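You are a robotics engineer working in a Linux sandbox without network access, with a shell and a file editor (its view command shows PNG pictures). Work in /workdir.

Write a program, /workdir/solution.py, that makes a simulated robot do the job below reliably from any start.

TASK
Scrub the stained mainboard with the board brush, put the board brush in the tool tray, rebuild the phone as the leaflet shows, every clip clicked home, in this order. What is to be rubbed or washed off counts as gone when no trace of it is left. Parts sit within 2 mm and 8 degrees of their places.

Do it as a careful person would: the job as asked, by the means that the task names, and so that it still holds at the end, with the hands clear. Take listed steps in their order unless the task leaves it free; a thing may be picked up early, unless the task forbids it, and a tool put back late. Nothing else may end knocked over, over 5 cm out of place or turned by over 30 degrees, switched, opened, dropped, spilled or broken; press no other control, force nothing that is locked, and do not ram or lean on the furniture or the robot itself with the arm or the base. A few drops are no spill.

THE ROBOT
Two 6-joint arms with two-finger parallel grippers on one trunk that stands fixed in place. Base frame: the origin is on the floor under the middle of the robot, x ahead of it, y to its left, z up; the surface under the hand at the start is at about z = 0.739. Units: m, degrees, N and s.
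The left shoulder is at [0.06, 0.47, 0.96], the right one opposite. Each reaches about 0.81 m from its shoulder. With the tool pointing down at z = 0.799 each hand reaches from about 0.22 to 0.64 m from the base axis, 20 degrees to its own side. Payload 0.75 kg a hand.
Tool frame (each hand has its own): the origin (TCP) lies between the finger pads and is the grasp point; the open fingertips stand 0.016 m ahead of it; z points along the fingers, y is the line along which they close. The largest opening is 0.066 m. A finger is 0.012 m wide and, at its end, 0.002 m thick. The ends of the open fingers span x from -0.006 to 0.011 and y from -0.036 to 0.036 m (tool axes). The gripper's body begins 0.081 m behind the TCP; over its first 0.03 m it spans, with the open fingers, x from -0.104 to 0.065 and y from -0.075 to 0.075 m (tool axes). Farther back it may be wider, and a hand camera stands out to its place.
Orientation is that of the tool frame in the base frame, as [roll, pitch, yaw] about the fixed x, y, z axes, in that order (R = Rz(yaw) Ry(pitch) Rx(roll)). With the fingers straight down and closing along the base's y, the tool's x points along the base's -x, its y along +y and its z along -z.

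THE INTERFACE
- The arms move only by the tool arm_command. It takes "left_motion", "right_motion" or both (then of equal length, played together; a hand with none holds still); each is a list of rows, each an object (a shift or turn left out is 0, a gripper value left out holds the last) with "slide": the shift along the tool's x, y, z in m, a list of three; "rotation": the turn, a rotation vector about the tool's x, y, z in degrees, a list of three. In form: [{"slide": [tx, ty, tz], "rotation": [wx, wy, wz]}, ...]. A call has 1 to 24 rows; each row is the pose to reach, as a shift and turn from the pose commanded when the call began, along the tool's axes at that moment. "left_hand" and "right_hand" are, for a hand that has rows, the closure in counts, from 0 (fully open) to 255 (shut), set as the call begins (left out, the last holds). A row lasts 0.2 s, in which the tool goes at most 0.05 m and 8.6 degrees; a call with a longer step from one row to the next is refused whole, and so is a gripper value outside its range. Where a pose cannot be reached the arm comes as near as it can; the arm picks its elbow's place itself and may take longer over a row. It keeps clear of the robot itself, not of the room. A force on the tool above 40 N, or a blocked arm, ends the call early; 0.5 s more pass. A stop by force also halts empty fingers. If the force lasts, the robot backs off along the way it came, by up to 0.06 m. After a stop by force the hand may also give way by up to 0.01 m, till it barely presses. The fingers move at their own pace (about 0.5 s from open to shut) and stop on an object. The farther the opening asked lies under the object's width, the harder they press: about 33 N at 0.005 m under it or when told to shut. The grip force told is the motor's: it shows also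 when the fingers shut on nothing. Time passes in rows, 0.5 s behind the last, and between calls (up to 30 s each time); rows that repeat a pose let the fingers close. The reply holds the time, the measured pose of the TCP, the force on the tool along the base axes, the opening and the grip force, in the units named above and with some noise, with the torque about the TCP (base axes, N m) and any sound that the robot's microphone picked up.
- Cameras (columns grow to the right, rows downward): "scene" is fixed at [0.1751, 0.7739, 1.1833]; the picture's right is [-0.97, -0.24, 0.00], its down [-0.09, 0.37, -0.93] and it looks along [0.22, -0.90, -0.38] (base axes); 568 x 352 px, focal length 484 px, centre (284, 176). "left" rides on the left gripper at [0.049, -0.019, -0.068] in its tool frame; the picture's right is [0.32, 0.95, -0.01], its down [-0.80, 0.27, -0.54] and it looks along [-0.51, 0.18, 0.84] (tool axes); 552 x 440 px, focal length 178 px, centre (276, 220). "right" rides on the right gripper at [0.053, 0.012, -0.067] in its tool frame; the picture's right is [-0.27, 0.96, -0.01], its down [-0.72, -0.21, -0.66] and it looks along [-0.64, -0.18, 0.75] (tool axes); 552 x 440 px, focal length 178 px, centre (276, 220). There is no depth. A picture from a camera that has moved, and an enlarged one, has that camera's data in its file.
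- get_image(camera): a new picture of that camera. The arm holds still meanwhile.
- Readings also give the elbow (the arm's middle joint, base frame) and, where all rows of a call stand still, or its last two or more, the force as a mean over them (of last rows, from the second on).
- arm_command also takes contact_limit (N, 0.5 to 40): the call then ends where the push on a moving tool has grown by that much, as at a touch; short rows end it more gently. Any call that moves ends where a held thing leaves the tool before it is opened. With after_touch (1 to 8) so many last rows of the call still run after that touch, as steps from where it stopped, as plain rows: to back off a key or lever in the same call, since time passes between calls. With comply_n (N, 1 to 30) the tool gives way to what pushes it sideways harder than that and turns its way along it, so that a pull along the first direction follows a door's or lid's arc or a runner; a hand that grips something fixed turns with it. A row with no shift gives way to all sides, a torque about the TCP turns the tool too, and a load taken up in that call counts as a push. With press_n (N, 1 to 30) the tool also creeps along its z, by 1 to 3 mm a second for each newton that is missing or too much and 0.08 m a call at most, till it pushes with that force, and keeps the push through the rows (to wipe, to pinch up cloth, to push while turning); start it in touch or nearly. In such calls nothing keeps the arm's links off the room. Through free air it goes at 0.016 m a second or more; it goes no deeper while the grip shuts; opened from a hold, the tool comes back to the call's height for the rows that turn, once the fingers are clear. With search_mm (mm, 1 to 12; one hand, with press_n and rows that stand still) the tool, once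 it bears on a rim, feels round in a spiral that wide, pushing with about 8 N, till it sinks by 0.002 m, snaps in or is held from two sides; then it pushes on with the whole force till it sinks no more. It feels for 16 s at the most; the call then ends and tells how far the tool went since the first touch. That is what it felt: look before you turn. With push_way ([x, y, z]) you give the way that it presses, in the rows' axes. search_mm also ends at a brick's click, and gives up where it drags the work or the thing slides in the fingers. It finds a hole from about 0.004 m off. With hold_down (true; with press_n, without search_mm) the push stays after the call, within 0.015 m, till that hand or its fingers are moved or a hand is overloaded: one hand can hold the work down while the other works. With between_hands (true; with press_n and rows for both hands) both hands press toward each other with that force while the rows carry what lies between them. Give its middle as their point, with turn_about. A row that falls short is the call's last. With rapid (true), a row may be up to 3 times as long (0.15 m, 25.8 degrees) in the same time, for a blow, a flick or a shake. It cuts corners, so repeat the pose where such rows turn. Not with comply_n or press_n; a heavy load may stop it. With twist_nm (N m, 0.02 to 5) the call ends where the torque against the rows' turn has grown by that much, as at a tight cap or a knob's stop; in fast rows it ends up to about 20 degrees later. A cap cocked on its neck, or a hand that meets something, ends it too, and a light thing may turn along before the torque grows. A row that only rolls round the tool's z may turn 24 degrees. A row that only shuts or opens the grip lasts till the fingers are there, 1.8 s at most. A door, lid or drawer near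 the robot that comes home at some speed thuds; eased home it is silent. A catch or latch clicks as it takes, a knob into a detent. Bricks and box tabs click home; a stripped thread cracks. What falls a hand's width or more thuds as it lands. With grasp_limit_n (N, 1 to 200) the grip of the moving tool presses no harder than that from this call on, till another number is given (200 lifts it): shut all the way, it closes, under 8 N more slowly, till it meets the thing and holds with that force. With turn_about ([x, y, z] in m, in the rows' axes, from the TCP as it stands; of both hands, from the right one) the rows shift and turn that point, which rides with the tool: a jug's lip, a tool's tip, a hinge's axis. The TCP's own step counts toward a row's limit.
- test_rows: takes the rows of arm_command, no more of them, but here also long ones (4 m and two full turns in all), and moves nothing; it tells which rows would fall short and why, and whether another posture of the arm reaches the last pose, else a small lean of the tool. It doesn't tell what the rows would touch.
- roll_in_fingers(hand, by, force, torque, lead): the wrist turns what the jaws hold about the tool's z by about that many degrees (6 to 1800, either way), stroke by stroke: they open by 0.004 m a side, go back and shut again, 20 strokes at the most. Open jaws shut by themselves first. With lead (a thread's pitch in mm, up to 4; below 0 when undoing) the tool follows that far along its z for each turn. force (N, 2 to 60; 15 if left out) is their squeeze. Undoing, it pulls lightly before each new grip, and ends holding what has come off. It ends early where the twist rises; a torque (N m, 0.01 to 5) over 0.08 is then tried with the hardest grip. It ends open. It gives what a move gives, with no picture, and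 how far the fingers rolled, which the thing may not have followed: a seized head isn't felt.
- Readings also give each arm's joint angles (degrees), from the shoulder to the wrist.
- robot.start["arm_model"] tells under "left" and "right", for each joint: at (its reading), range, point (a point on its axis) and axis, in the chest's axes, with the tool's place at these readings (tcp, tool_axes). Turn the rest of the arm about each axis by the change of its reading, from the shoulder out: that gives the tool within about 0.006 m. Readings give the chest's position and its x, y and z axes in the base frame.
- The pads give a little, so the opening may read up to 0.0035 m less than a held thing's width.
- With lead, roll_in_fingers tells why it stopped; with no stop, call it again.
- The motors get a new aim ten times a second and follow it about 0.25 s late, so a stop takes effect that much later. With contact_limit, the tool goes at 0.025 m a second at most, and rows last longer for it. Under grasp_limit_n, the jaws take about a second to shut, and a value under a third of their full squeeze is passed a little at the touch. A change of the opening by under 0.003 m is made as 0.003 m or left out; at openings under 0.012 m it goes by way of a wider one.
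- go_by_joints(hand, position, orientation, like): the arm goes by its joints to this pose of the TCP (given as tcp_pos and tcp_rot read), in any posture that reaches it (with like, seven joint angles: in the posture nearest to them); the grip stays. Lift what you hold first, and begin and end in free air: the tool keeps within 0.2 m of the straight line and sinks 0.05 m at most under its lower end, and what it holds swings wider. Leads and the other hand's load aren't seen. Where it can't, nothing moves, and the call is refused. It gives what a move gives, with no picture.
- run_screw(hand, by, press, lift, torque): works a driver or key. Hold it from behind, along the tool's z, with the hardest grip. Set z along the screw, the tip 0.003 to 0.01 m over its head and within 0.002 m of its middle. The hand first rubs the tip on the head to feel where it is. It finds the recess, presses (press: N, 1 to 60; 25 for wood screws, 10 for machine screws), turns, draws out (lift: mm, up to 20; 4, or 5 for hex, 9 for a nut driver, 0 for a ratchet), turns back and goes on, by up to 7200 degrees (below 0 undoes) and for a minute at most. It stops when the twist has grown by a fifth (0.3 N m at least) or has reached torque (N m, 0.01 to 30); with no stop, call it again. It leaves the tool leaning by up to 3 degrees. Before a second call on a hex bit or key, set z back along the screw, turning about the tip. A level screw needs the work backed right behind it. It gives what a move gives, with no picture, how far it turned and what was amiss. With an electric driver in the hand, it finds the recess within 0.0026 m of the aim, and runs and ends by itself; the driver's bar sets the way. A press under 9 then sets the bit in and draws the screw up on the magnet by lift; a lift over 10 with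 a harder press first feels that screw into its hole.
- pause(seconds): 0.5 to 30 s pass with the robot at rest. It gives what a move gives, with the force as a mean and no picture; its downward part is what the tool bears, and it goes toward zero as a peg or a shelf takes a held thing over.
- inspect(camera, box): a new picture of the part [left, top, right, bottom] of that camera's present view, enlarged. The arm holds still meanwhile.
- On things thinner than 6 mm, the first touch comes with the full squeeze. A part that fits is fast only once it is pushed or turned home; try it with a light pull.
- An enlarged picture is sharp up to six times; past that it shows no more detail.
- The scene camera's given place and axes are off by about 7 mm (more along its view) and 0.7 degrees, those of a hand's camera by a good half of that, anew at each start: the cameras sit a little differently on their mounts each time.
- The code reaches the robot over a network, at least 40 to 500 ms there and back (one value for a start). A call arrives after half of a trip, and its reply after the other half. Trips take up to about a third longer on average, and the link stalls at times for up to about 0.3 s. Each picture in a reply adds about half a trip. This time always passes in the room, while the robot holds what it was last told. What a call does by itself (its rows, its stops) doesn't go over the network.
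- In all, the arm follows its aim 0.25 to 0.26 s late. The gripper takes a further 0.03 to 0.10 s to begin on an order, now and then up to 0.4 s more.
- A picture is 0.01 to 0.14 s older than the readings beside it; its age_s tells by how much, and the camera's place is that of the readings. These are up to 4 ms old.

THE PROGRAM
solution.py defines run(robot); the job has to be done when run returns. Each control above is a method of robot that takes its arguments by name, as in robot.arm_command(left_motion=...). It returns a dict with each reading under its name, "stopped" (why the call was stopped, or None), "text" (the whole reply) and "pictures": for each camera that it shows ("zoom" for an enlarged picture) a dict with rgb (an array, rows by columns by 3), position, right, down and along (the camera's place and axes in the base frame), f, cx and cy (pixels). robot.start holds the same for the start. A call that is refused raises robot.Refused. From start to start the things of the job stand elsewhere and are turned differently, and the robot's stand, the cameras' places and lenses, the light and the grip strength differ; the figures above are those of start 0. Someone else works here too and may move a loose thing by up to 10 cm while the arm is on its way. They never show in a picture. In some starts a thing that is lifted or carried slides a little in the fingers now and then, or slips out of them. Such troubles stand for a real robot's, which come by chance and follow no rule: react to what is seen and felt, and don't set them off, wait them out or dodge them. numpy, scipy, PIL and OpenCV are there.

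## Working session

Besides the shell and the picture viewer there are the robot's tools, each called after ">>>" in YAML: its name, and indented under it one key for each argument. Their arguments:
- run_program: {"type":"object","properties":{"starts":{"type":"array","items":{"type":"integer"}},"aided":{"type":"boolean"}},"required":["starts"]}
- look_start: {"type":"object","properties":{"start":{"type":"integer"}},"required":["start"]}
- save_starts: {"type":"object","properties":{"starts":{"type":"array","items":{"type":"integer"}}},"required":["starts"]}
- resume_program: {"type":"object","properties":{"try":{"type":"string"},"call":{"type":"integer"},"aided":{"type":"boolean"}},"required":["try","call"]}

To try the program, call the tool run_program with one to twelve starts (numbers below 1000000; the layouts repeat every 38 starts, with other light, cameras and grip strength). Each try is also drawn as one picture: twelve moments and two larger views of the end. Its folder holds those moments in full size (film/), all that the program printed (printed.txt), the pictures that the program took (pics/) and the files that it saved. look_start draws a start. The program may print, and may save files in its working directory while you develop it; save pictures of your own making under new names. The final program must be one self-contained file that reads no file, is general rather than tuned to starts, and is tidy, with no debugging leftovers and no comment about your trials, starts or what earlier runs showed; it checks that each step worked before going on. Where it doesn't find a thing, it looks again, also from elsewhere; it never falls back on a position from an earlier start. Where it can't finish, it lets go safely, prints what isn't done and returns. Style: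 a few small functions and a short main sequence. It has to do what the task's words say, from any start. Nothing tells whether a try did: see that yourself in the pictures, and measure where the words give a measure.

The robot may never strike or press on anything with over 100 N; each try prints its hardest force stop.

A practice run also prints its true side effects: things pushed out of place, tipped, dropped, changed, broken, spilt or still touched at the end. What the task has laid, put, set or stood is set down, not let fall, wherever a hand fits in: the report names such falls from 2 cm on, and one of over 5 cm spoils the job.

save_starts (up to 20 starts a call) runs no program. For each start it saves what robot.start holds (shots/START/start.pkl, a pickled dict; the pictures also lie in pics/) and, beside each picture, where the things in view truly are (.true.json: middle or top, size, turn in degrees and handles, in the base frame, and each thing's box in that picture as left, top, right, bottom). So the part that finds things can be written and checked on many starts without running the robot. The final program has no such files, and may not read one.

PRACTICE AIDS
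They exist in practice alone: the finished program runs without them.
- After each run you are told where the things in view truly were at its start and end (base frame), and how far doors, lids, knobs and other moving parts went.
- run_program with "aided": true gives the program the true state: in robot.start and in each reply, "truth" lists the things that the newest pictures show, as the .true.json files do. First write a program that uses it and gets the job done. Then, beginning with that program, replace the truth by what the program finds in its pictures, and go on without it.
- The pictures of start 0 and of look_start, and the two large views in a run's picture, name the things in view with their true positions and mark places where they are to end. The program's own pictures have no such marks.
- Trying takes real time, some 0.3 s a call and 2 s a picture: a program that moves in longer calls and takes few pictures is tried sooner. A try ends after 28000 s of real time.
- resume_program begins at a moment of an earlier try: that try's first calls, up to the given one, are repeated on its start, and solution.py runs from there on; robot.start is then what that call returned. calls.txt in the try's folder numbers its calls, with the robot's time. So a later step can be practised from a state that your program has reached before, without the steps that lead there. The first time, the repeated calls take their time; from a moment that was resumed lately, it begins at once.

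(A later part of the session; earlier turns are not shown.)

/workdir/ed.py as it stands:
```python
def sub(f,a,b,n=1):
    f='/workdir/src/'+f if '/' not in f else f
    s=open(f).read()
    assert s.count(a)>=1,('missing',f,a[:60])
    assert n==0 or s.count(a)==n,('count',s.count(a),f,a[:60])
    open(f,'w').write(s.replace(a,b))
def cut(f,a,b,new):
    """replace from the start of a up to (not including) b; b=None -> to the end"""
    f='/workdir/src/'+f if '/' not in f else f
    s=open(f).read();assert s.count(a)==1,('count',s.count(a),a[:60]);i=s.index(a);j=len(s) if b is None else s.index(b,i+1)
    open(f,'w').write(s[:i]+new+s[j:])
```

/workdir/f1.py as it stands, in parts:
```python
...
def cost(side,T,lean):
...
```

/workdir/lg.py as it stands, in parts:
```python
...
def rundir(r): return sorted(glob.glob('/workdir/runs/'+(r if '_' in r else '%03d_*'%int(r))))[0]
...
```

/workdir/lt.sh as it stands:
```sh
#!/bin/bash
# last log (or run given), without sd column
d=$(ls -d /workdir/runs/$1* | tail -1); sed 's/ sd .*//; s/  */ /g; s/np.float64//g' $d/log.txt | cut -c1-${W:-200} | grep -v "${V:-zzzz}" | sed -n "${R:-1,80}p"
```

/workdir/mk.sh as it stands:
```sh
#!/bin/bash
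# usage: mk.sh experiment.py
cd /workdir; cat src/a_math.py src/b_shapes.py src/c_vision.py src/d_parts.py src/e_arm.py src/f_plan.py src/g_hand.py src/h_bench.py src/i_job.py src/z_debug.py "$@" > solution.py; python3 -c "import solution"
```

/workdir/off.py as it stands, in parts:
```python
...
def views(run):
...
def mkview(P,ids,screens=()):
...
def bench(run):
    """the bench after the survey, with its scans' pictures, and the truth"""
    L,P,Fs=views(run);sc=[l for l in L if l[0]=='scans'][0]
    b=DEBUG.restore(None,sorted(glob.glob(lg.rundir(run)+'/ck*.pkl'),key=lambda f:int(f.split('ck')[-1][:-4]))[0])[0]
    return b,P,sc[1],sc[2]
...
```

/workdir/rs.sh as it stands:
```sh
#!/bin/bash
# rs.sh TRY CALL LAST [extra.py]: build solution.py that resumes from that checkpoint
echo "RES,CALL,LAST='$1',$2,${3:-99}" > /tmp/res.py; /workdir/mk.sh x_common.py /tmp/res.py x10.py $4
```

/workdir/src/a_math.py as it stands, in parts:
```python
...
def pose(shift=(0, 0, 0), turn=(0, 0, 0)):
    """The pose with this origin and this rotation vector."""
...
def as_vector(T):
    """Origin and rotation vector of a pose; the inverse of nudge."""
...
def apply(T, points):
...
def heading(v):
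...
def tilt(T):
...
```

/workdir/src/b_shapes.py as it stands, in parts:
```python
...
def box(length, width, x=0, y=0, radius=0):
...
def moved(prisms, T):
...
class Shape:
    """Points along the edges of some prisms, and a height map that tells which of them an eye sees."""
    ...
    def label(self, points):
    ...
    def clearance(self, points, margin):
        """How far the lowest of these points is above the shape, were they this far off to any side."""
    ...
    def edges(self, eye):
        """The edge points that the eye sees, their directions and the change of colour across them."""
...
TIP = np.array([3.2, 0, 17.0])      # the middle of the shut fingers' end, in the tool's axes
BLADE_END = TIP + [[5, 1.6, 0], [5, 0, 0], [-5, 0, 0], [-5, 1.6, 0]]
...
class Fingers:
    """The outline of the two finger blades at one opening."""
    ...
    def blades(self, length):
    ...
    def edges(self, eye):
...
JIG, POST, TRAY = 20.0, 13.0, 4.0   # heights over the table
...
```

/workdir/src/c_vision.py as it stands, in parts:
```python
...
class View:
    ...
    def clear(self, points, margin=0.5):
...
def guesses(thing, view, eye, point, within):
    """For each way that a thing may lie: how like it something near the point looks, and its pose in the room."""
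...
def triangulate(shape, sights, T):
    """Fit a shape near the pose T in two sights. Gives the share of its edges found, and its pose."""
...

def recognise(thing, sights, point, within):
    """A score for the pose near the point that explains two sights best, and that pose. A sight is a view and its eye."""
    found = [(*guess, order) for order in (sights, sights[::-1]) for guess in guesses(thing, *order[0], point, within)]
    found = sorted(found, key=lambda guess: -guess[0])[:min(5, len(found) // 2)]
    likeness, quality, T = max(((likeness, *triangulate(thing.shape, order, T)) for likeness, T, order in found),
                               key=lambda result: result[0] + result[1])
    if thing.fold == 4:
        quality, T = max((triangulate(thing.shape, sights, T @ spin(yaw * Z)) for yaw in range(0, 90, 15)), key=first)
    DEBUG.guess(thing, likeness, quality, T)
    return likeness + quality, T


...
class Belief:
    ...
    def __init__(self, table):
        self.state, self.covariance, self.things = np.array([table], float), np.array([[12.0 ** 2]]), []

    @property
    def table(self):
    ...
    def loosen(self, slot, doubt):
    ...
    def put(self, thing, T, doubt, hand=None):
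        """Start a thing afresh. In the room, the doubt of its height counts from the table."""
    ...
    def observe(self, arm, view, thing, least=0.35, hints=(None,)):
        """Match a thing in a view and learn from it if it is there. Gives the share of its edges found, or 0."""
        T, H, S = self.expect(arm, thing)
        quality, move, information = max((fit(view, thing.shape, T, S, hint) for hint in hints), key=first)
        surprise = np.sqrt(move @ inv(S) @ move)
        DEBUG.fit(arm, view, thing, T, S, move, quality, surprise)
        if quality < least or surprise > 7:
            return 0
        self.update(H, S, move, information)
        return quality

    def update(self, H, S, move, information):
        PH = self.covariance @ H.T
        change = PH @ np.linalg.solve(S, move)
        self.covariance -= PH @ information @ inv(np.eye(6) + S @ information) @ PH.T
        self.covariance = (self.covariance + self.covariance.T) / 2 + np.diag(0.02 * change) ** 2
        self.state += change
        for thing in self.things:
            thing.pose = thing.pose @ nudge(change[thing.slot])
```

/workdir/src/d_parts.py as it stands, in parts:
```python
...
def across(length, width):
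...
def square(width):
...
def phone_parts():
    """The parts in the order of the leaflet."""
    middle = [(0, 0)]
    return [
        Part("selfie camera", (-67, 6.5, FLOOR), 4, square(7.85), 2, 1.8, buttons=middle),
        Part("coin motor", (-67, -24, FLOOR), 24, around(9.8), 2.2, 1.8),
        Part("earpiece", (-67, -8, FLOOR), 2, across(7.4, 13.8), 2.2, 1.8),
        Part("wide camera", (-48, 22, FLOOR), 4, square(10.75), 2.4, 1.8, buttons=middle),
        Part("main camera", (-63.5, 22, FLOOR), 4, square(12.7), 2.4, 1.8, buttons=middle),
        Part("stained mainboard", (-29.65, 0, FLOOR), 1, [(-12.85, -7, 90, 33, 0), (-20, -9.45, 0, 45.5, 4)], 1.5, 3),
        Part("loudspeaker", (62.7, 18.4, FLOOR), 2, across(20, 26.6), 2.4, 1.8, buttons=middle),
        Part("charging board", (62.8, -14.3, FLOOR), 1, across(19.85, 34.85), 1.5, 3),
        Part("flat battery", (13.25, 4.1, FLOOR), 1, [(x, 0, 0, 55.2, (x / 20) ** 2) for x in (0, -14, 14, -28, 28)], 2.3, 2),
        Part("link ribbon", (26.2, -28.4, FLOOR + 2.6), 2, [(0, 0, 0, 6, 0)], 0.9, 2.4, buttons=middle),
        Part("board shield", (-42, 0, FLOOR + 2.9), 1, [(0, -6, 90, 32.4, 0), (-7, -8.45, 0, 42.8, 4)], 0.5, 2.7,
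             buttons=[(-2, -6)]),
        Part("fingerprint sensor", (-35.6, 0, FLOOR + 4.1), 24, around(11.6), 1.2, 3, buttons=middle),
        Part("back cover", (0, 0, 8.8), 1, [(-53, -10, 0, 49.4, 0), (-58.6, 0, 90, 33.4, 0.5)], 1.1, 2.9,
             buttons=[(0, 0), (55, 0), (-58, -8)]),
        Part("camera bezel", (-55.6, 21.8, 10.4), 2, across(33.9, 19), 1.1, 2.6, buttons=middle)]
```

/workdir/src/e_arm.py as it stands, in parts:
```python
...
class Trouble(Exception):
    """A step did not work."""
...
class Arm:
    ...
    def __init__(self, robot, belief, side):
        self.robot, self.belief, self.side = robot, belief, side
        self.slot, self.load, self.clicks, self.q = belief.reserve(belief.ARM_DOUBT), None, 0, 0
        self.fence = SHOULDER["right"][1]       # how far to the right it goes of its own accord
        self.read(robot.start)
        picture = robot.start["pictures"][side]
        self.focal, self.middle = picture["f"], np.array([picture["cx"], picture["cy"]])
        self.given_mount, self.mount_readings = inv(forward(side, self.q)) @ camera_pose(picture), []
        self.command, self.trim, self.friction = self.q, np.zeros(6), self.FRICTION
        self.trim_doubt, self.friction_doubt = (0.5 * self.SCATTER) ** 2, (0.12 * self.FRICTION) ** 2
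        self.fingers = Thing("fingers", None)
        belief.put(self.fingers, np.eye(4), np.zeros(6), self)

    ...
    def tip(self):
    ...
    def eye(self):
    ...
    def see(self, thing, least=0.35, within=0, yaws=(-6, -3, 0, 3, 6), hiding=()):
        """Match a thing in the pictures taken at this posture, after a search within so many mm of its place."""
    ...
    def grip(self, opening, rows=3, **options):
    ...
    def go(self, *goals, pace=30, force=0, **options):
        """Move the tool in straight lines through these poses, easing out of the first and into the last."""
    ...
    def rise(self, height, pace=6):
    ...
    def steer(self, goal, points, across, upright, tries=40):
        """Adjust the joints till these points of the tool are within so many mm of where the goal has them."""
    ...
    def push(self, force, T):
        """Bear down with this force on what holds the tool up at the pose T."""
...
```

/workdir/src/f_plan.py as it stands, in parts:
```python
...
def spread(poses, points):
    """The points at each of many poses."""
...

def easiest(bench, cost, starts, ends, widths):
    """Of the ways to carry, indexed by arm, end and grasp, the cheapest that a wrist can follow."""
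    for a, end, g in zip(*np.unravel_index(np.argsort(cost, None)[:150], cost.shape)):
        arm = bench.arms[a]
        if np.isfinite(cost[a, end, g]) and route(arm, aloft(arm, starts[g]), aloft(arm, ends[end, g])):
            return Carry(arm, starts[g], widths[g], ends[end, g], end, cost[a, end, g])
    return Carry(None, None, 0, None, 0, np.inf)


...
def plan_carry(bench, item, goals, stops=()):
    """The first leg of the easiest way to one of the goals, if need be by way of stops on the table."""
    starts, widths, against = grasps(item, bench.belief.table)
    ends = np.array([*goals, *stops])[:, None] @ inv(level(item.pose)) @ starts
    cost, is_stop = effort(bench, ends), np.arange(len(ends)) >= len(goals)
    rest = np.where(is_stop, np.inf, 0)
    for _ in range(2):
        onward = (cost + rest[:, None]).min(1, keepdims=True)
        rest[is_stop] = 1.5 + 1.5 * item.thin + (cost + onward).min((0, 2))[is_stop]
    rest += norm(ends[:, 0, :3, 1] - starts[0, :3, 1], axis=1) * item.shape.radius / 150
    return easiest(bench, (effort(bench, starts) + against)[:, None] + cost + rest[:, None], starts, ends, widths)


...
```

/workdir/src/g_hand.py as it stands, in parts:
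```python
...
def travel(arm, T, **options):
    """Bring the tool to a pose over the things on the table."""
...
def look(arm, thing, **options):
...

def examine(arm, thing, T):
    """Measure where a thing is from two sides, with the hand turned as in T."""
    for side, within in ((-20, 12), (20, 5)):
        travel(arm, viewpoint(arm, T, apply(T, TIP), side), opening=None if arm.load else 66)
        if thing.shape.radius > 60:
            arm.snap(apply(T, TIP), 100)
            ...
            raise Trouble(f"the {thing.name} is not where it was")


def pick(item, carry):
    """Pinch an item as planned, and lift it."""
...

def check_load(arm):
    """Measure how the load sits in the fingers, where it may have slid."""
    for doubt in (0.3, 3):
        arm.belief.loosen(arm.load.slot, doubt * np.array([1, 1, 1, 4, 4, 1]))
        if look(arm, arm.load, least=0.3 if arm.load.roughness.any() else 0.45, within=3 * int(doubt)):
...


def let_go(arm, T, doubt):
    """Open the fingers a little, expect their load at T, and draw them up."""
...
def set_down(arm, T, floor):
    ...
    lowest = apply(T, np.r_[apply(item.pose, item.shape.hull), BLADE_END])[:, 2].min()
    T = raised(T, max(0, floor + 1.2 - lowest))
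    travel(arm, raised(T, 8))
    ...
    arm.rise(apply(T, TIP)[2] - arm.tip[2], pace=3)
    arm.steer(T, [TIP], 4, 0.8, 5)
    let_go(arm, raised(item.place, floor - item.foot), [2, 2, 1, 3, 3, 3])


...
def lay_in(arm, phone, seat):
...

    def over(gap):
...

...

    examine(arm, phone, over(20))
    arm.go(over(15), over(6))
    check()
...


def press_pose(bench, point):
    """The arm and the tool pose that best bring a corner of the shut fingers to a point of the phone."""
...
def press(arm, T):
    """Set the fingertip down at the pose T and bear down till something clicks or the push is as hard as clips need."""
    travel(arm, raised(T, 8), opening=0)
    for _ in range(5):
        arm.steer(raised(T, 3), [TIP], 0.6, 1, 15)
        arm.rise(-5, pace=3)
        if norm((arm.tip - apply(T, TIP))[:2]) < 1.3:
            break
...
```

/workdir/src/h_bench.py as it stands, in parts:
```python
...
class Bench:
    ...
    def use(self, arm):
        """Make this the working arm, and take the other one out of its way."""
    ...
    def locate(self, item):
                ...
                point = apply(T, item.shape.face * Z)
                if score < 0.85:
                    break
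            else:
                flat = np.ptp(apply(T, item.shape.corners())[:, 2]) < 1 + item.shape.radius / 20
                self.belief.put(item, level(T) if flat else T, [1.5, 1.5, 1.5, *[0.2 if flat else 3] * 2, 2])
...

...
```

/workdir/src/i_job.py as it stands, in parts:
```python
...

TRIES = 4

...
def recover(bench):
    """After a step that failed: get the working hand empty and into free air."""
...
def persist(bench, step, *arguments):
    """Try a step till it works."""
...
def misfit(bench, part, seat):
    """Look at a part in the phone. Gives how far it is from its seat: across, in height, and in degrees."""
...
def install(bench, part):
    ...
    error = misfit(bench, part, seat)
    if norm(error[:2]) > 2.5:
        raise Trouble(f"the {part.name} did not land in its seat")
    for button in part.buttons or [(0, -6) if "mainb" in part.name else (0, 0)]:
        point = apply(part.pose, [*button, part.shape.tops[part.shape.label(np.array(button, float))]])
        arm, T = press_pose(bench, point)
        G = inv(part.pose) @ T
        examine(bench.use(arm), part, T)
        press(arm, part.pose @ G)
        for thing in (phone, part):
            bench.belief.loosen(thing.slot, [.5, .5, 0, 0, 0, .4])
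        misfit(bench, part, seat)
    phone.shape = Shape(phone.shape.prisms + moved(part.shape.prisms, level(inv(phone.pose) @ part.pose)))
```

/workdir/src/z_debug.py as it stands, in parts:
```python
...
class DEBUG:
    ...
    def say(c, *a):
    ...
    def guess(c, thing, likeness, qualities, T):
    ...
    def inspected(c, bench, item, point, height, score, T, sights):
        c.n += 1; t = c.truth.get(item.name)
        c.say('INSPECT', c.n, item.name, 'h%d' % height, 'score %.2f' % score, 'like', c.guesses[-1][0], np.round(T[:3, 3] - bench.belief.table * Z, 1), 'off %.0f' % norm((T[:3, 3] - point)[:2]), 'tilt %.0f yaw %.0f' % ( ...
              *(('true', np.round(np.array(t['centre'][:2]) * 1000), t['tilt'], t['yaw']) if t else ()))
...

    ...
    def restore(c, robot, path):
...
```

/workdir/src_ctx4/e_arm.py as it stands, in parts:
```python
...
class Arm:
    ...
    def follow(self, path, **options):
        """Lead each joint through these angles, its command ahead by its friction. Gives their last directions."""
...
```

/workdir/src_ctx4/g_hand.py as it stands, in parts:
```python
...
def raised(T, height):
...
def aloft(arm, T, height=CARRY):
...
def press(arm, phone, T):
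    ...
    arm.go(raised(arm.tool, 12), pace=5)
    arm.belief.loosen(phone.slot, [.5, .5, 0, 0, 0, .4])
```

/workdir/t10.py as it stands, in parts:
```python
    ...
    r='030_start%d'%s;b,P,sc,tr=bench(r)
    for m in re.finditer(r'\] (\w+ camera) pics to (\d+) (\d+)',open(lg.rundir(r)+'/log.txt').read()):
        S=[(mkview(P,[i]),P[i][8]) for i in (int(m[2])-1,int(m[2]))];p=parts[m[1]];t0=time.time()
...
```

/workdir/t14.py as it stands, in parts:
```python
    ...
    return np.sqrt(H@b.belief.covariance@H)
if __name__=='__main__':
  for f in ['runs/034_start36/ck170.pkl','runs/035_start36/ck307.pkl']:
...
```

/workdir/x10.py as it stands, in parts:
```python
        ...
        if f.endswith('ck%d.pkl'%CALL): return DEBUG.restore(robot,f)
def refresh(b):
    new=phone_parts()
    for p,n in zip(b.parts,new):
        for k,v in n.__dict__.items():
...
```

```bash
cd /workdir && cat t10.py | head -40; python3 - <<'E'
from ed import *
cut('c_vision.py','def recognise','    if thing.fold == 4','''def recognise(thing, sights, point, within):
    """A score for the pose near the point that explains two sights best, and that pose. A sight is a view and its eye."""
    def evidence(result):
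        likeness, quality, T = result
        shown, usual = (len(thing.shape.edges(eye)[0]) for eye in ((inv(T) @ sights[0][1])[:3, 3], np.array([20, 30, 150])))
        return likeness + (quality - 0.3) * min(1, shown / usual)

    found = [(*guess, order) for order in (sights, sights[::-1]) for guess in guesses(thing, *order[0], point, within)]
    found = sorted(found, key=lambda guess: (tilt(guess[1]) > 1, -guess[0]))[:6]
    likeness, quality, T = max(((likeness, *triangulate(thing.shape, order, T)) for likeness, T, order in found), key=evidence)
''')
E
./mk.sh; cat > t15.py <<'E'
"""replay the inspections of runs: t15.py RUN [name filter]"""
from off import *
import sys
DEBUG.say=lambda *a:0
def replay(run,flt='',only=None):
    L,P,F=views(run);b,_=DEBUG.restore(None,sorted(glob.glob(lg.rundir(run)+'/ck*.pkl'))[-1])
    parts={p.name:p for p in phone_parts()};txt={int(l.split()[3]):l for l in open(lg.rundir(run)+'/log.txt') if 'INSPECT' in l}
    for n,f in F.items():
        if f[-1]=='inspect' and flt in f[2] and f[2] in parts and (not only or n in only):
            sights=[(mkview(P,i,s),e) for i,s,e in zip(f[3],f[4],f[5])];t=time.time()
            sc,T=recognise(parts[f[2]],sights,f[6],20)
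            print(n,f[2],txt[n].split(' score')[0][-4:],'%.2f'%sc,np.round(T[:3,3]-b.belief.table*Z,1),'tilt %.0f'%tilt(T),txt[n].split('true')[-1].strip()[:30],'%.1fs'%(time.time()-t))
if __name__=='__main__': replay(sys.argv[1],*sys.argv[2:3])
E
python3 t15.py 035 selfie
```

```text
from off import *
import re,sys
from mont import mont
ims=[];parts={p.name:p for p in phone_parts()}
for s in (19,20,26,53):
    r='030_start%d'%s;b,P,sc,tr=bench(r)
    for m in re.finditer(r'\] (\w+ camera) pics to (\d+) (\d+)',open(lg.rundir(r)+'/log.txt').read()):
        S=[(mkview(P,[i]),P[i][8]) for i in (int(m[2])-1,int(m[2]))];p=parts[m[1]];t0=time.time()
        pt=np.r_[np.array(tr[m[1]]['centre'][:2])*1000,b.belief.table+10]
        sc,T=recognise(p,S,pt,15);g=DEBUG.guesses[-1];t0=time.time()-t0
        o=parts['wide camera' if m[1][0]=='m' else 'main camera'];so=recognise(o,S,pt,15)[0]
        print(s,m[1][0],m[3],'score %.2f'%sc,g[0],g[1],'tilt',g[2],'low %.1f'%(apply(T,p.shape.points)[:,2].min()-b.belief.table),'other %.2f'%so,'%.1fs'%t0)
        for v,e in S: ims.append(draw_fit(v,p.shape,inv(e)@T,None,160,'%d %s %d'%(s,m[3],g[2])))
cv2.imwrite('v/a.png',mont(ims,10,1))
41 selfie camera h280 1.63 [525.5 323.2  20.1] tilt 165 [532. 324.] 0 78.0 1.7s
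42 selfie camera  h51 1.54 [528.3 323.3  14.2] tilt 1 [532. 324.] 0 78.0 1.6s
48 selfie camera  h51 1.43 [296.7 121.1   5.2] tilt 88 [298. 118.] 90 -114.0 1.6s
54 selfie camera  h51 1.59 [259.  122.6   0.8] tilt 1 [262. 122.] 0 -60.0 1.6s
60 selfie camera  h51 1.59 [310.9 107.1   0.8] tilt 1 [314. 107.] 0 44.0 1.8s
66 selfie camera  h51 1.54 [318.6 135.1   6.7] tilt 177 [321. 135.] 180 -100.0 1.5s
71 selfie camera  h51 1.54 [318.8 131.3   7.3] tilt 177 [322. 132.] 180 -99.0 1.6s
79 selfie camera  h51 1.54 [399.1 160.7   8.8] tilt 177 [402. 161.] 180 0.0 1.5s
87 selfie camera  h51 1.49 [376.4 160.4   9.3] tilt 173 [380. 161.] 180 -45.0 1.6s
93 selfie camera  h51 1.18 [261.8 159.3   7.8] tilt 91 [263. 162.] 90 31.0 1.8s
99 selfie camera  h51 1.66 [260.7 197.5   3.8] tilt 2 [263. 198.] 0 31.0 1.7s
105 selfie camera  h51 1.48 [296.8 136.4   9.3] tilt 176 [299. 137.] 180 156.0 1.5s
```

```bash
cd /workdir && python3 - <<'E'
from ed import *
sub('h_bench.py','flat = np.ptp(','flat = tilt(T) < 20 and np.ptp(')
sub('c_vision.py','self.update(H, S, move, information)','self.update(H, S, move, information, self.lasting if isinstance(thing, Item) else [])')
cut('c_vision.py','    def update(self, H','        self.covariance = (self.covariance + self.covariance.T)','''    def update(self, H, S, move, information, frozen):
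        PH = self.covariance @ H.T
        change, gain = PH @ np.linalg.solve(S, move), PH @ information @ inv(np.eye(6) + S @ information) @ PH.T
        change[frozen] = gain[np.ix_(frozen, frozen)] = 0
        self.covariance -= gain
''')
sub('c_vision.py','''np.array([[12.0 ** 2]]), []
''','''np.array([[12.0 ** 2]]), []
        self.lasting = [0]      # what only views of the phone and of the fingers may change
''')
sub('e_arm.py','''        self.fence =''','''        belief.lasting += list(self.slot)
        self.fence =''')
sub('d_parts.py','square(7.85), 2, 1.8','square(7.85), 2.4, 1.4');sub('d_parts.py','across(7.4, 13.8), 2.2, 1.8','across(7.4, 13.8), 2.2, 1.4')
cut('g_hand.py','def pick(','def check_load','''def tied(T, thing):
    """A function that gives the pose T, shifted and turned about the vertical as the thing has been since."""
    then = thing.pose
    return lambda: pose(thing.pose[:3, 3], heading((thing.pose @ inv(then))[:, 0]) * Z) @ pose(-then[:3, 3]) @ T


def pick(item, carry):
    """Pinch an item as planned, and lift it. Tells whether the fingers have it squarely."""
    arm, width, grasp = carry.arm, carry.width, tied(carry.start, item)
    pads = TIP + np.c_[box(10, width), np.zeros(4)]
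    examine(arm, item, grasp())
    item.misses.append(inv(item.pose) @ grasp())
    above = 3 + apply(item.pose, item.shape.points)[:, 2].max() - apply(grasp(), BLADE_END)[:, 2].min()
    arm.go(aloft(arm, grasp()), raised(grasp(), above + 2), opening=width + 8)
    follow(arm, item)
    arm.steer(raised(grasp(), above), pads, 0.9, 2, 15)
    arm.rise(apply(grasp(), TIP)[2] - arm.tip[2] + 0.5, pace=4)
    if item.foot < arm.belief.table + TRAY + 3 and apply(grasp(), BLADE_END)[:, 2].min() < item.foot + 2.5:
        arm.push(6, arm.tool)
        arm.push(0.5, arm.tool)
    else:
        arm.steer(grasp(), pads, 1.3, 0.5 + item.roughness[2], 10)
    follow(arm, item)
    held, height = inv(arm.tool) @ item.pose, arm.tip[2]
    DEBUG.say("before", as_vector(inv(grasp()) @ arm.tool), arm.force)
    arm.grip(0, 6, grasp_limit_n=15)
    if arm.opening < 0.5 * min(width, 12):
        raise Trouble(f"the fingers missed the {item.name}")
    arm.belief.put(item, held, [1, 1, .3, 1, 1, 2], arm)
    arm.load = item
    look(arm, item)
    arm.rise(20)
    DEBUG.say("opening %.1f of %.1f, rose %.1f" % (arm.opening, width, arm.tip[2] - height))
    if arm.tip[2] < height + 14.5:
        arm.rise(height - arm.tip[2], pace=4)
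        let_go(arm, item.place, np.full(6, 3))
        raise Trouble(f"the {item.name} does not come away freely")
    item.misses.clear()
    return abs(arm.opening + 0.7 - width) < (1.5 if item.small else 3.5)


''')
sub('g_hand.py','''def examine(''','''def follow(arm, thing):
    """Look at a thing again, trusting this view most for where it lies across."""
    arm.belief.loosen(thing.slot, [.4, .4, .1, 0, 0, .2])
    look(arm, thing)


def examine(''')
sub('g_hand.py','''    arm.steer(T, [TIP], 4, 0.8, 5)
''','')
sub('g_hand.py','floor + 1.2 - lowest','floor + 0.5 - lowest')
sub('/workdir/x10.py','''def refresh(b):
''','''def refresh(b):
    b.belief.lasting=[0,*b.arms[0].slot,*b.arms[1].slot]
''')
E
./rs.sh 035_start36 307
```

```text
(no output)
```

>>> resume_program:
  try: "035_start36"
  call: 307
  aided: true

```text
start 36: the program ran to its end; ended at 766 s after 336 calls; force stops 0; side effects: none; picture: runs/036_start36/film.png
truly, at the start (base frame, m): board brush middle [0.294, 0.141, 0.752], turned -71.0 degrees; stained mainboard middle [0.403, 0.383, 0.759], turned -81.0 degrees; tool tray top [0.35, -0.09, 0.748], turned -78.0 degrees; charging board middle [0.458, 0.316, 0.759], turned -66.0 degrees; flat battery middle [0.532, -0.136, 0.759], turned 81.0 degrees; wide camera middle [0.373, 0.448, 0.757], turned 52.0 degrees; loudspeaker middle [0.395, 0.308, 0.759], turned -56.0 degrees; link ribbon middle [0.453, -0.137, 0.758], turned 93.0 degrees; board shield middle [0.494, -0.242, 0.758], turned 88.0 degrees; fingerprint sensor middle [0.401, 0.251, 0.758], turned -81.0 degrees; back cover middle [0.614, -0.186, 0.761], turned 83.0 degrees; camera bezel middle [0.551, -0.243, 0.758], turned 85.0 degrees;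 tool tray middle [0.35, -0.09, 0.755], turned -78.0 degrees; phone frame middle [0.474, 0.069, 0.769], turned -105.0 degrees; phone jig middle [0.474, 0.069, 0.757], turned -105.0 degrees; small parts tray middle [0.456, 0.341, 0.752], turned -81.0 degrees
truly, at the end (base frame, m): board brush middle [0.344, -0.09, 0.756], turned -79.0 degrees; stained mainboard middle [0.404, 0.382, 0.759], turned -80.0 degrees; tool tray top [0.35, -0.09, 0.748], turned -78.0 degrees; charging board middle [0.458, 0.316, 0.759], turned -66.0 degrees; flat battery middle [0.532, -0.136, 0.759], turned 81.0 degrees; wide camera middle [0.373, 0.448, 0.757], turned 52.0 degrees; loudspeaker middle [0.396, 0.308, 0.759], turned -56.0 degrees; link ribbon middle [0.453, -0.137, 0.758], turned 93.0 degrees; board shield middle [0.494, -0.242, 0.758], turned 88.0 degrees; fingerprint sensor middle [0.402, 0.251, 0.758], turned -81.0 degrees; back cover middle [0.614, -0.186, 0.761], turned 83.0 degrees; camera bezel middle [0.551, -0.243, 0.758], turned 85.0 degrees; small parts tray middle [0.456, 0.341, 0.752], turned -81.0 degrees; phone frame middle [0.474, 0.069, 0.769], turned -105.0 degrees; phone jig middle [0.474, 0.069, 0.757], turned -105.0 degrees; screen cloth middle [0.489, 0.589, 0.766], its own corners [[0.589, 0.616, 0.751], [0.547, 0.628, 0.746], [0.393, 0.641, 0.745], [0.522, 0.49, 0.751]], 24% lying open
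```

```bash
cd /workdir; V='steer\| fit \|cal \|rub\|h280\|before' R=1,130 W=190 ./lt.sh 036
```

```text
[307 0s] CHECKPOINT 2 selfie camera cpu 0
[319 395s] INSPECT 42 selfie camera h51 score 1.53 like 0.8 [528.2 323.3 14.3] off 2 tilt 1 yaw 168 true [532. 324.] 0 78.0
[319 395s] plan selfie camera left direct [-12. 0.] [-15. 0.] 7.85 cost 0.0
[335 415s] opening 7.0 of 7.8, rose 19.7
[358 432s] hover [-0.36 0.02 4.94 -0.03 0.53 0.13] [ 6.9 -4.7 -2. ]
[384 451s] hover [-0.52 0.39 5.48 0.38 1.66 -0. ] [11.3 -9. -4.5]
[396 459s] hover [-0.19 -0.09 5.23 0.14 1.74 -0.05] [ 3.4 -2.6 0. ]
[406 467s] misfit selfie camera 2 [ 0.58 0.37 1. 0.95 -4.03 0.15] [ -66.8 5.9 4. -180. ] tilt 0
[409 471s] TROUBLE the selfie camera is not where it was
[418 481s] INSPECT 64 selfie camera h51 score 1.00 like 0.57 [470.8 134. -0.8] off 24 tilt 106 yaw 165 true [497. 132.] 0 75.0
[576 661s] INSPECT 73 selfie camera h51 score 1.05 like 0.69 [381.5 350.3 8.9] off 6 tilt 102 yaw -97 true [497. 132.] 0 75.0
[583 674s] plan selfie camera left STOP [ 4. 10.] [-56. -35.] 10.989999999999998 cost 10.9
[589 685s] TROUBLE the selfie camera is not where it was
[598 695s] INSPECT 76 selfie camera h51 score 1.07 like 0.64 [378.9 352.4 16.5] off 3 tilt 106 yaw -86 true [497. 132.] 0 75.0
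[605 708s] plan selfie camera left STOP [ 4. 10.] [-55. -35.] 7.85 cost 9.7
[623 732s] TROUBLE the fingers missed the selfie camera
[632 741s] INSPECT 81 selfie camera h51 score 1.10 like 0.63 [378.9 352.2 16.8] off 3 tilt 106 yaw -85 true [497. 132.] 0 75.0
[639 754s] plan selfie camera left STOP [-175. -10.] [67. 50.] 7.85 cost 9.8
[643 764s] TROUBLE the selfie camera is not where it was
[643 764s] Traceback (most recent call last):
 File "solution.py", line 1926, in run
 try: main(DEBUG.wrap(robot))
 ~~~~^^^^^^^^^^^^^^^^^^^
 File "solution.py", line 1923, in main
 persist(b,f,p)
 ~~~~~~~^^^^^^^
 File "solution.py", line 1663, in persist
 return step(bench, *arguments)
 File "solution.py", line 1734, in install
 carry = take(bench, part, [phone.pose @ seat for seat in part.seats])
 File "solution.py", line 1626, in take
 if pick(item, carry) and direct:
 ~~~~^^^^^^^^^^^^^
 File "solution.py", line 1260, in pick
 examine(arm, item, grasp())
 ~~~~~~~^^^^^^^^^^^^^^^^^^^^
 File "solution.py", line 1247, in examine
 raise Trouble(f"the {thing.name} is not where it was")
<run_path>.Trouble: the selfie camera is not where it was
```

```bash
cd /workdir && V='zzz' R=12,40 W=150 ./lt.sh 036; python3 lg.py 036 fits 54-63 1
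```

```text
[334 413s] fit 47 pic 153 l selfie camera held q 0.51 s 1.2 [ 1.12 -0.24 -0.12 -0.04 0.08 -0.39]
[335 415s] opening 7.0 of 7.8, rose 19.7
[337 415s] fit 48 pic 154 l selfie camera held q 0.51 s 0.4 [-0.06 0.01 -0.15 -0.09 -0.1 -0.09]
[341 419s] fit 49 pic 156 l phone frame q 0.76 s 2.2 [-0.95 -0.84 0.75 -0.1 0.09 -0.4 ]
[345 422s] fit 50 pic 158 l phone frame q 0.70 s 2.4 [-0.13 0.12 -0.25 0.02 0.21 0.03]
[349 425s] fit 51 pic 160 l selfie camera held q 0.51 s 0.4 [-0.07 -0.06 -0.1 0.02 0.34 0.08]
[349 425s] fit 52 pic 160 l phone frame q 0.65 s 1.1 [-0.14 -0.12 -0.1 -0.06 0.02 0.01]
[356 432s] steer 7 from [ 1.31 -0.57 -1.49 -0.37 -0.11 -0.23] to [-0.18 -0.02 0.24 -0.24 0.33 -0.04] q [38. 53. 58. -2. 68. 23.]
[358 432s] fit 53 pic 162 l selfie camera held q 0.50 s 0.4 [-0.09 -0.05 -0.19 0.04 0.1 0.07]
[358 432s] fit 54 pic 162 l phone frame q 0.67 s 1.1 [-0.06 -0.08 0.08 -0.02 0.03 -0.02]
[358 432s] hover [-0.36 0.02 4.94 -0.03 0.53 0.13] [ 6.9 -4.7 -2. ]
[382 451s] steer 24 from [-0.35 -0.12 0.26 -0.23 0.47 -0.13] to [-0.12 0.22 -0.38 -0.15 1.56 -0.06] q [38. 51. 60. -2. 66. 23.]
[384 451s] fit 55 pic 164 l selfie camera held q 0.56 s 0.3 [-0.07 0.02 -0.13 -0.04 0.08 0.02]
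[384 451s] fit 56 pic 164 l phone frame q 0.59 s 6.0 [-0.23 -0.16 0.38 -0.06 -0.08 0.25]
[384 451s] hover [-0.52 0.39 5.48 0.38 1.66 -0. ] [11.3 -9. -4.5]
[394 459s] steer 10 from [-0.64 0.16 -0.39 -0.29 1.68 0.01] to [ 0.15 -0.01 -0.32 -0.35 1.63 0.04] q [38. 51. 60. -2. 66. 23.]
[396 459s] fit 57 pic 166 l selfie camera held q 0.50 s 0.3 [-0.08 -0.05 -0.18 -0.14 0.05 0.03]
[396 459s] fit 58 pic 166 l phone frame q 0.66 s 4.3 [-0.14 0.03 -0.03 -0.03 -0.05 0.18]
[396 459s] hover [-0.19 -0.09 5.23 0.14 1.74 -0.05] [ 3.4 -2.6 0. ]
[401 464s] fit 59 pic 167 l phone frame q 0.78 s 4.3 [-0.04 0.08 0.29 0.01 -0.1 0.18]
[402 464s] fit 60 pic 168 l selfie camera q 0.51 s 1.4 [ 0.51 0.46 0.46 -1.16 -3.7 0.52]
[405 467s] fit 61 pic 169 l phone frame q 0.73 s 4.0 [ 0.37 0.24 -0.38 0.13 0.06 0.17]
[406 467s] fit 62 pic 170 l selfie camera q 0.58 s 1.5 [ 0.03 0.14 -0. 2.06 -0.29 -0.39]
[406 467s] misfit selfie camera 2 [ 0.58 0.37 1. 0.95 -4.03 0.15] [ -66.8 5.9 4. -180. ] tilt 0
[409 471s] fit 63 pic 171 l selfie camera q 0.34 s 2.8 [ 0.22 0.54 2.52 0.22 0.07 -0.1 ]
[409 471s] TROUBLE the selfie camera is not where it was
[418 481s] INSPECT 64 selfie camera h51 score 1.00 like 0.57 [470.8 134. -0.8] off 24 tilt 106 yaw 165 true [497. 132.] 0 75.0
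[431 496s] INSPECT 65 selfie camera h280 score 1.06 like 0.63 [539. 195.1 8.9] off 1 tilt 169 yaw 138 true [497. 132.] 0 75.0
[437 507s] INSPECT 66 selfie camera h280 score 1.14 like 0.52 [537.3 269.8 10.6] off 8 tilt 114 yaw 101 true [497. 132.] 0 75.0
```

View /workdir/v/a.png

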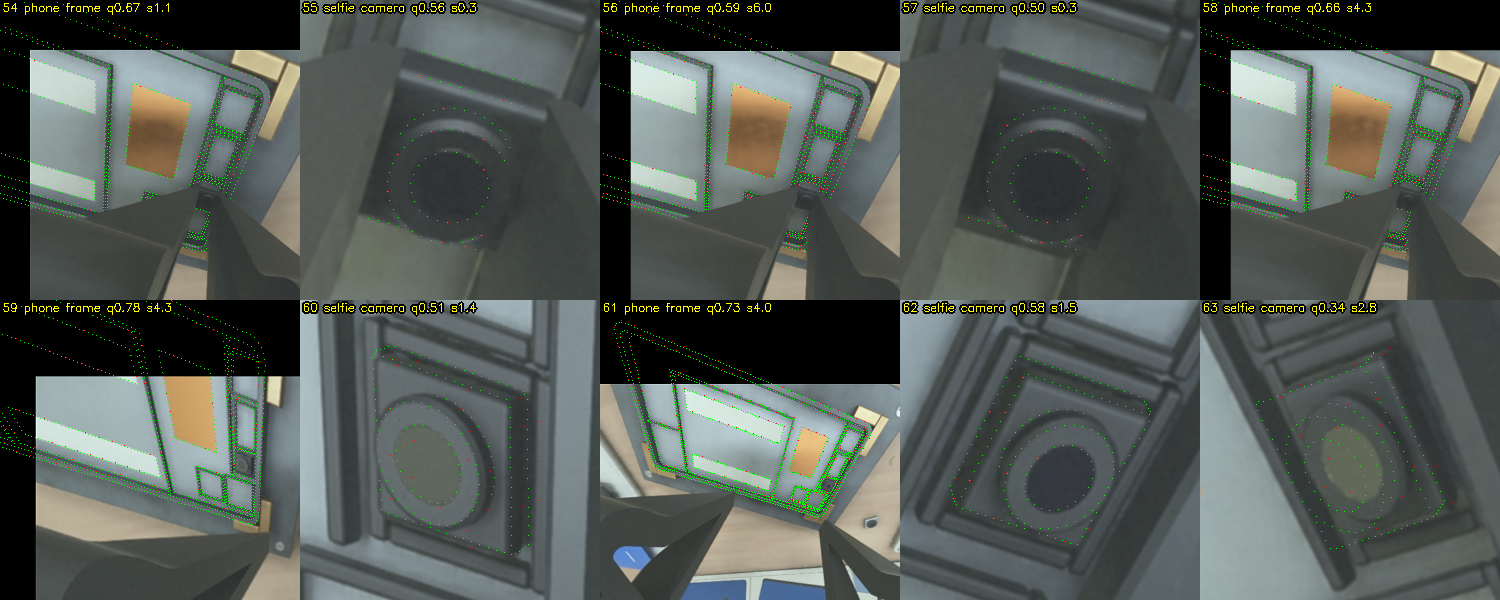

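```bash
cd /workdir && python3 - <<'E'
from ed import *
sub('f_plan.py','''    rest = np.where(is_stop, np.inf, 0)
''','''    if isinstance(item, Part):
        cost[:, ~is_stop] += (hindrance(bench.phone, ends[~is_stop], widths) / 3) ** 2
    rest = np.where(is_stop, np.inf, 0)
''')
sub('f_plan.py','''def easiest(''','''def hindrance(phone, T, widths):
    """How far fingers round things of these widths have to stay over the tool poses T, to clear what is in the phone."""
    tips = np.array([np.concatenate(Fingers(width + 3).blades(4)) for width in widths])
    return np.maximum(0, -phone.shape.clearance(spread(inv(phone.pose) @ T, tips), 2.5))


def easiest(''')
sub('g_hand.py','''        check_load(arm)
        arm.see(phone, hiding=[part])
''','''        check_load(arm)
        arm.belief.loosen(phone.slot, [.2, .2, 0, 0, 0, .15])
        arm.see(phone, hiding=[part])
''')
sub('g_hand.py','''    examine(arm, phone, over(20))
''','''    arm.belief.loosen(phone.slot, [.5, .5, 0, 0, 0, .4])
    examine(arm, phone, over(20))
''')
cut('i_job.py','    if norm(error[:2]) > 2.5',None,'''    for button in part.buttons or [(0, -6) if "mainb" in part.name else (0, 0)]:
        point = apply(phone.pose @ seat, [*button, part.shape.tops[part.shape.label(np.array(button, float))]])
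        arm, T = press_pose(bench, point)
        aim = tied(T, phone)
        examine(bench.use(arm), phone, T)
        press(arm, aim())
        bench.belief.loosen(phone.slot, [.5, .5, 0, 0, 0, .4])
        misfit(bench, part, seat)
    phone.shape = Shape(phone.shape.prisms + moved(part.shape.prisms, seat))
''')
sub('g_hand.py','''        arm.steer(raised(T, 3), [TIP], 0.6, 1, 15)
        arm.rise(-5, pace=3)
''','''        arm.steer(raised(T, 4), [TIP], 0.6, 1, 15)
        arm.rise(-5, pace=3)
''')
sub('g_hand.py','travel(arm, raised(T, 8), opening=0)','travel(arm, raised(T, 9), opening=0)')
sub('/workdir/x10.py','''        persist(b,f,p)
''','''        try: persist(b,f,p)
        except Trouble: recover(b)
''')
sub('i_job.py','TRIES = 4','TRIES = 3')
sub('h_bench.py','if score < 0.85:','if score < (0.85 if height == 280 else 1.1):')
E
./rs.sh x 0
```

```text
(no output)
```

>>> run_program:
  starts: [35,36,2,6]
  aided: true

```text
start 35: the program ran to its end; ended at 3009 s after 2211 calls; force stops 0; side effects: none; picture: runs/037_start35/film.png
truly, at the start (base frame, m): board brush middle [0.285, -0.037, 0.74], turned -112.0 degrees; stained mainboard middle [0.471, 0.143, 0.746], turned -100.0 degrees; tool tray top [0.224, -0.307, 0.736], turned -99.0 degrees; earpiece middle [0.561, -0.005, 0.747], turned -100.0 degrees; charging board middle [0.497, 0.065, 0.747], turned 86.0 degrees; flat battery middle [0.386, -0.388, 0.747], turned -96.0 degrees; wide camera middle [0.465, 0.001, 0.739], turned 36.0 degrees; loudspeaker middle [0.434, 0.07, 0.747], turned -116.0 degrees; link ribbon middle [0.305, -0.376, 0.746], turned 84.0 degrees; board shield middle [0.321, -0.494, 0.746], turned 62.0 degrees; fingerprint sensor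 middle [0.429, 0.016, 0.746], turned 88.0 degrees; back cover middle [0.457, -0.449, 0.749], turned 76.0 degrees; camera bezel middle [0.387, -0.5, 0.746], turned 77.0 degrees; small parts tray middle [0.507, 0.086, 0.739], turned -100.0 degrees; phone frame middle [0.414, -0.167, 0.756], turned -88.0 degrees; phone jig middle [0.414, -0.167, 0.745], turned -88.0 degrees
truly, at the end (base frame, m): board brush middle [0.227, -0.311, 0.744], turned -99.0 degrees; stained mainboard middle [0.413, -0.138, 0.756], turned -88.0 degrees; charging board middle [0.402, -0.23, 0.757], turned -88.0 degrees; flat battery middle [0.419, -0.18, 0.757], turned -87.0 degrees; main camera middle [0.434, -0.103, 0.758], turned 180.0 degrees; wide camera middle [0.435, -0.118, 0.758], turned 2.0 degrees; loudspeaker middle [0.435, -0.229, 0.757], turned -88.0 degrees; link ribbon middle [0.387, -0.194, 0.759], turned 92.0 degrees; board shield middle [0.413, -0.125, 0.76], turned -79.0 degrees; fingerprint sensor middle [0.414, -0.131, 0.762], turned 97.0 degrees; back cover middle [0.414, -0.167, 0.762], turned -91.0 degrees; camera bezel middle [0.278, -0.106, 0.733], turned 149.0 degrees; phone frame middle [0.414, -0.167, 0.756], turned -88.0 degrees; phone jig middle [0.414, -0.167, 0.745], turned -88.0 degrees; tool tray middle [0.224, -0.307, 0.742], turned -99.0 degrees; small parts tray middle [0.51, 0.085, 0.739], turned -100.0 degrees

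start 36: the program ran to its end; ended at 2398 s after 2223 calls; force stops 0; side effects: none; picture: runs/037_start36/film.png
truly, at the start (base frame, m): board brush middle [0.294, 0.141, 0.752], turned -71.0 degrees; stained mainboard middle [0.403, 0.383, 0.759], turned -81.0 degrees; tool tray top [0.35, -0.09, 0.748], turned -78.0 degrees; charging board middle [0.458, 0.316, 0.759], turned -66.0 degrees; flat battery middle [0.532, -0.136, 0.759], turned 81.0 degrees; wide camera middle [0.373, 0.448, 0.757], turned 52.0 degrees; loudspeaker middle [0.395, 0.308, 0.759], turned -56.0 degrees; link ribbon middle [0.453, -0.137, 0.758], turned 93.0 degrees; board shield middle [0.494, -0.242, 0.758], turned 88.0 degrees; fingerprint sensor middle [0.401, 0.251, 0.758], turned -81.0 degrees; back cover middle [0.614, -0.186, 0.761], turned 83.0 degrees; camera bezel middle [0.551, -0.243, 0.758], turned 85.0 degrees; tool tray middle [0.35, -0.09, 0.755], turned -78.0 degrees; phone frame middle [0.474, 0.069, 0.769], turned -105.0 degrees; phone jig middle [0.474, 0.069, 0.757], turned -105.0 degrees; small parts tray middle [0.456, 0.341, 0.752], turned -81.0 degrees
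truly, at the end (base frame, m): board brush middle [0.358, -0.089, 0.756], turned -78.0 degrees; stained mainboard middle [0.481, 0.097, 0.769], turned -106.0 degrees; tool tray top [0.351, -0.087, 0.748], turned -78.0 degrees; charging board middle [0.443, 0.012, 0.769], turned -107.0 degrees; flat battery middle [0.474, 0.055, 0.77], turned -106.0 degrees; loudspeaker middle [0.475, 0.003, 0.77], turned 75.0 degrees; link ribbon middle [0.439, 0.051, 0.771], turned 74.0 degrees; board shield middle [0.484, 0.109, 0.772], turned -100.0 degrees; back cover middle [0.614, -0.186, 0.761], turned 83.0 degrees; camera bezel middle [0.551, -0.243, 0.758], turned 85.0 degrees; phone leaflet middle [0.741, 0.104, 0.877], turned -77.0 degrees; small parts tray middle [0.456, 0.342, 0.752], turned -81.0 degrees; red banana plug middle [0.61, -0.393, 0.749], turned 100.0 degrees; yellow banana plug middle [0.614, -0.413, 0.749], turned 100.0 degrees; phone frame middle [0.474, 0.069, 0.769], turned -106.0 degrees; black banana plug middle [0.617, -0.432, 0.749], turned 100.0 degrees

start 2: the program ran to its end; ended at 3600 s after 2782 calls; force stops 0; side effects: none; picture: runs/037_start2/film.png
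truly, at the start (base frame, m): board brush middle [0.33, -0.02, 0.748], turned -95.0 degrees; stained mainboard middle [0.451, 0.106, 0.755], turned -101.0 degrees; tool tray top [0.24, -0.353, 0.744], turned -109.0 degrees; charging board middle [0.479, 0.03, 0.755], turned 67.0 degrees; flat battery middle [0.411, -0.424, 0.755], turned 58.0 degrees; main camera middle [0.514, 0.232, 0.743], turned 80.0 degrees; loudspeaker middle [0.413, 0.034, 0.755], turned -114.0 degrees; link ribbon middle [0.33, -0.403, 0.753], turned 78.0 degrees; board shield middle [0.335, -0.515, 0.753], turned 83.0 degrees; fingerprint sensor middle [0.405, -0.017, 0.754], turned -101.0 degrees; back cover middle [0.478, -0.496, 0.756], turned -116.0 degrees; camera bezel middle [0.398, -0.534, 0.753], turned 73.0 degrees; small parts tray middle [0.486, 0.049, 0.748], turned -101.0 degrees; phone frame middle [0.453, -0.208, 0.765], turned -54.0 degrees; phone jig middle [0.453, -0.208, 0.753], turned -54.0 degrees; tool tray middle [0.24, -0.353, 0.75], turned -109.0 degrees
truly, at the end (base frame, m): board brush middle [0.241, -0.354, 0.752], turned -109.0 degrees; stained mainboard middle [0.312, -0.193, 0.755], turned -28.0 degrees; tool tray top [0.24, -0.353, 0.744], turned -109.0 degrees; coin motor middle [0.48, -0.028, 0.755], turned 76.0 degrees; charging board middle [0.386, -0.25, 0.76], turned -28.0 degrees; flat battery middle [0.352, -0.21, 0.76], turned -28.0 degrees; loudspeaker middle [0.401, -0.221, 0.767], turned -28.0 degrees; link ribbon middle [0.352, -0.257, 0.741], turned 149.0 degrees; board shield middle [0.396, -0.1, 0.741], turned -36.0 degrees; back cover middle [0.473, -0.176, 0.764], turned -54.0 degrees; camera bezel middle [0.319, 0.02, 0.741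], turned 150.0 degrees; small parts tray middle [0.486, 0.049, 0.748], turned -101.0 degrees; phone frame middle [0.338, -0.207, 0.757], turned -28.0 degrees; phone jig middle [0.453, -0.208, 0.753], turned -54.0 degrees; screen cloth middle [0.622, 0.259, 0.761], its own corners [[0.73, 0.247, 0.747], [0.696, 0.275, 0.742], [0.552, 0.346, 0.741], [0.608, 0.139, 0.758]], 26% lying open; tool tray middle [0.24, -0.353, 0.75], turned -109.0 degrees

start 6: the program ran to its end; ended at 3707 s after 2506 calls; force stops 1, the hardest at 40 N; side effects: none; picture: runs/037_start6/film.png
truly, at the start (base frame, m): board brush middle [0.297, 0.164, 0.746], turned -87.0 degrees; stained mainboard middle [0.393, 0.324, 0.753], turned -68.0 degrees; tool tray top [0.363, -0.141, 0.742], turned -81.0 degrees; charging board middle [0.455, 0.266, 0.754], turned -58.0 degrees; flat battery middle [0.543, -0.145, 0.754], turned -76.0 degrees; main camera middle [0.252, 0.15, 0.742], turned -59.0 degrees; wide camera middle [0.318, 0.267, 0.742], turned -46.0 degrees; loudspeaker middle [0.403, 0.244, 0.754], turned -43.0 degrees; link ribbon middle [0.458, -0.152, 0.752], turned 98.0 degrees; board shield middle [0.502, -0.262, 0.752], turned 127.0 degrees; fingerprint sensor middle [0.422, 0.2, 0.753], turned 109.0 degrees; back cover middle [0.631, -0.193, 0.755], turned 92.0 degrees; camera bezel middle [0.573, -0.254, 0.752], turned 76.0 degrees; phone frame middle [0.486, 0.045, 0.763], turned -78.0 degrees; phone jig middle [0.486, 0.045, 0.752], turned -78.0 degrees; tool tray middle [0.363, -0.141, 0.748], turned -81.0 degrees
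truly, at the end (base frame, m): board brush middle [0.369, -0.141, 0.75], turned -81.0 degrees; stained mainboard middle [0.48, 0.073, 0.763], turned -78.0 degrees; tool tray top [0.363, -0.141, 0.743], turned -81.0 degrees; earpiece middle [0.464, 0.108, 0.763], turned 102.0 degrees; coin motor middle [0.49, 0.223, 0.753], turned 103.0 degrees; charging board middle [0.486, -0.02, 0.764], turned -78.0 degrees; flat battery middle [0.493, 0.033, 0.764], turned -78.0 degrees; main camera middle [0.494, 0.111, 0.765], turned -77.0 degrees; loudspeaker middle [0.518, -0.013, 0.764], turned 102.0 degrees; link ribbon middle [0.464, 0.013, 0.766], turned 101.0 degrees; board shield middle [0.477, 0.086, 0.767], turned -75.0 degrees; fingerprint sensor middle [0.292, 0.203, 0.745], turned 160.0 degrees; back cover middle [0.631, -0.193, 0.755], turned 92.0 degrees; camera bezel middle [0.573, -0.254, 0.752], turned 76.0 degrees; screen cloth middle [0.483, 0.555, 0.76], its own corners [[0.582, 0.584, 0.745], [0.54, 0.595, 0.74], [0.385, 0.604, 0.74], [0.518, 0.457, 0.746]], 24% lying open; tool tray middle [0.363, -0.141, 0.748], turned -81.0 degrees
```

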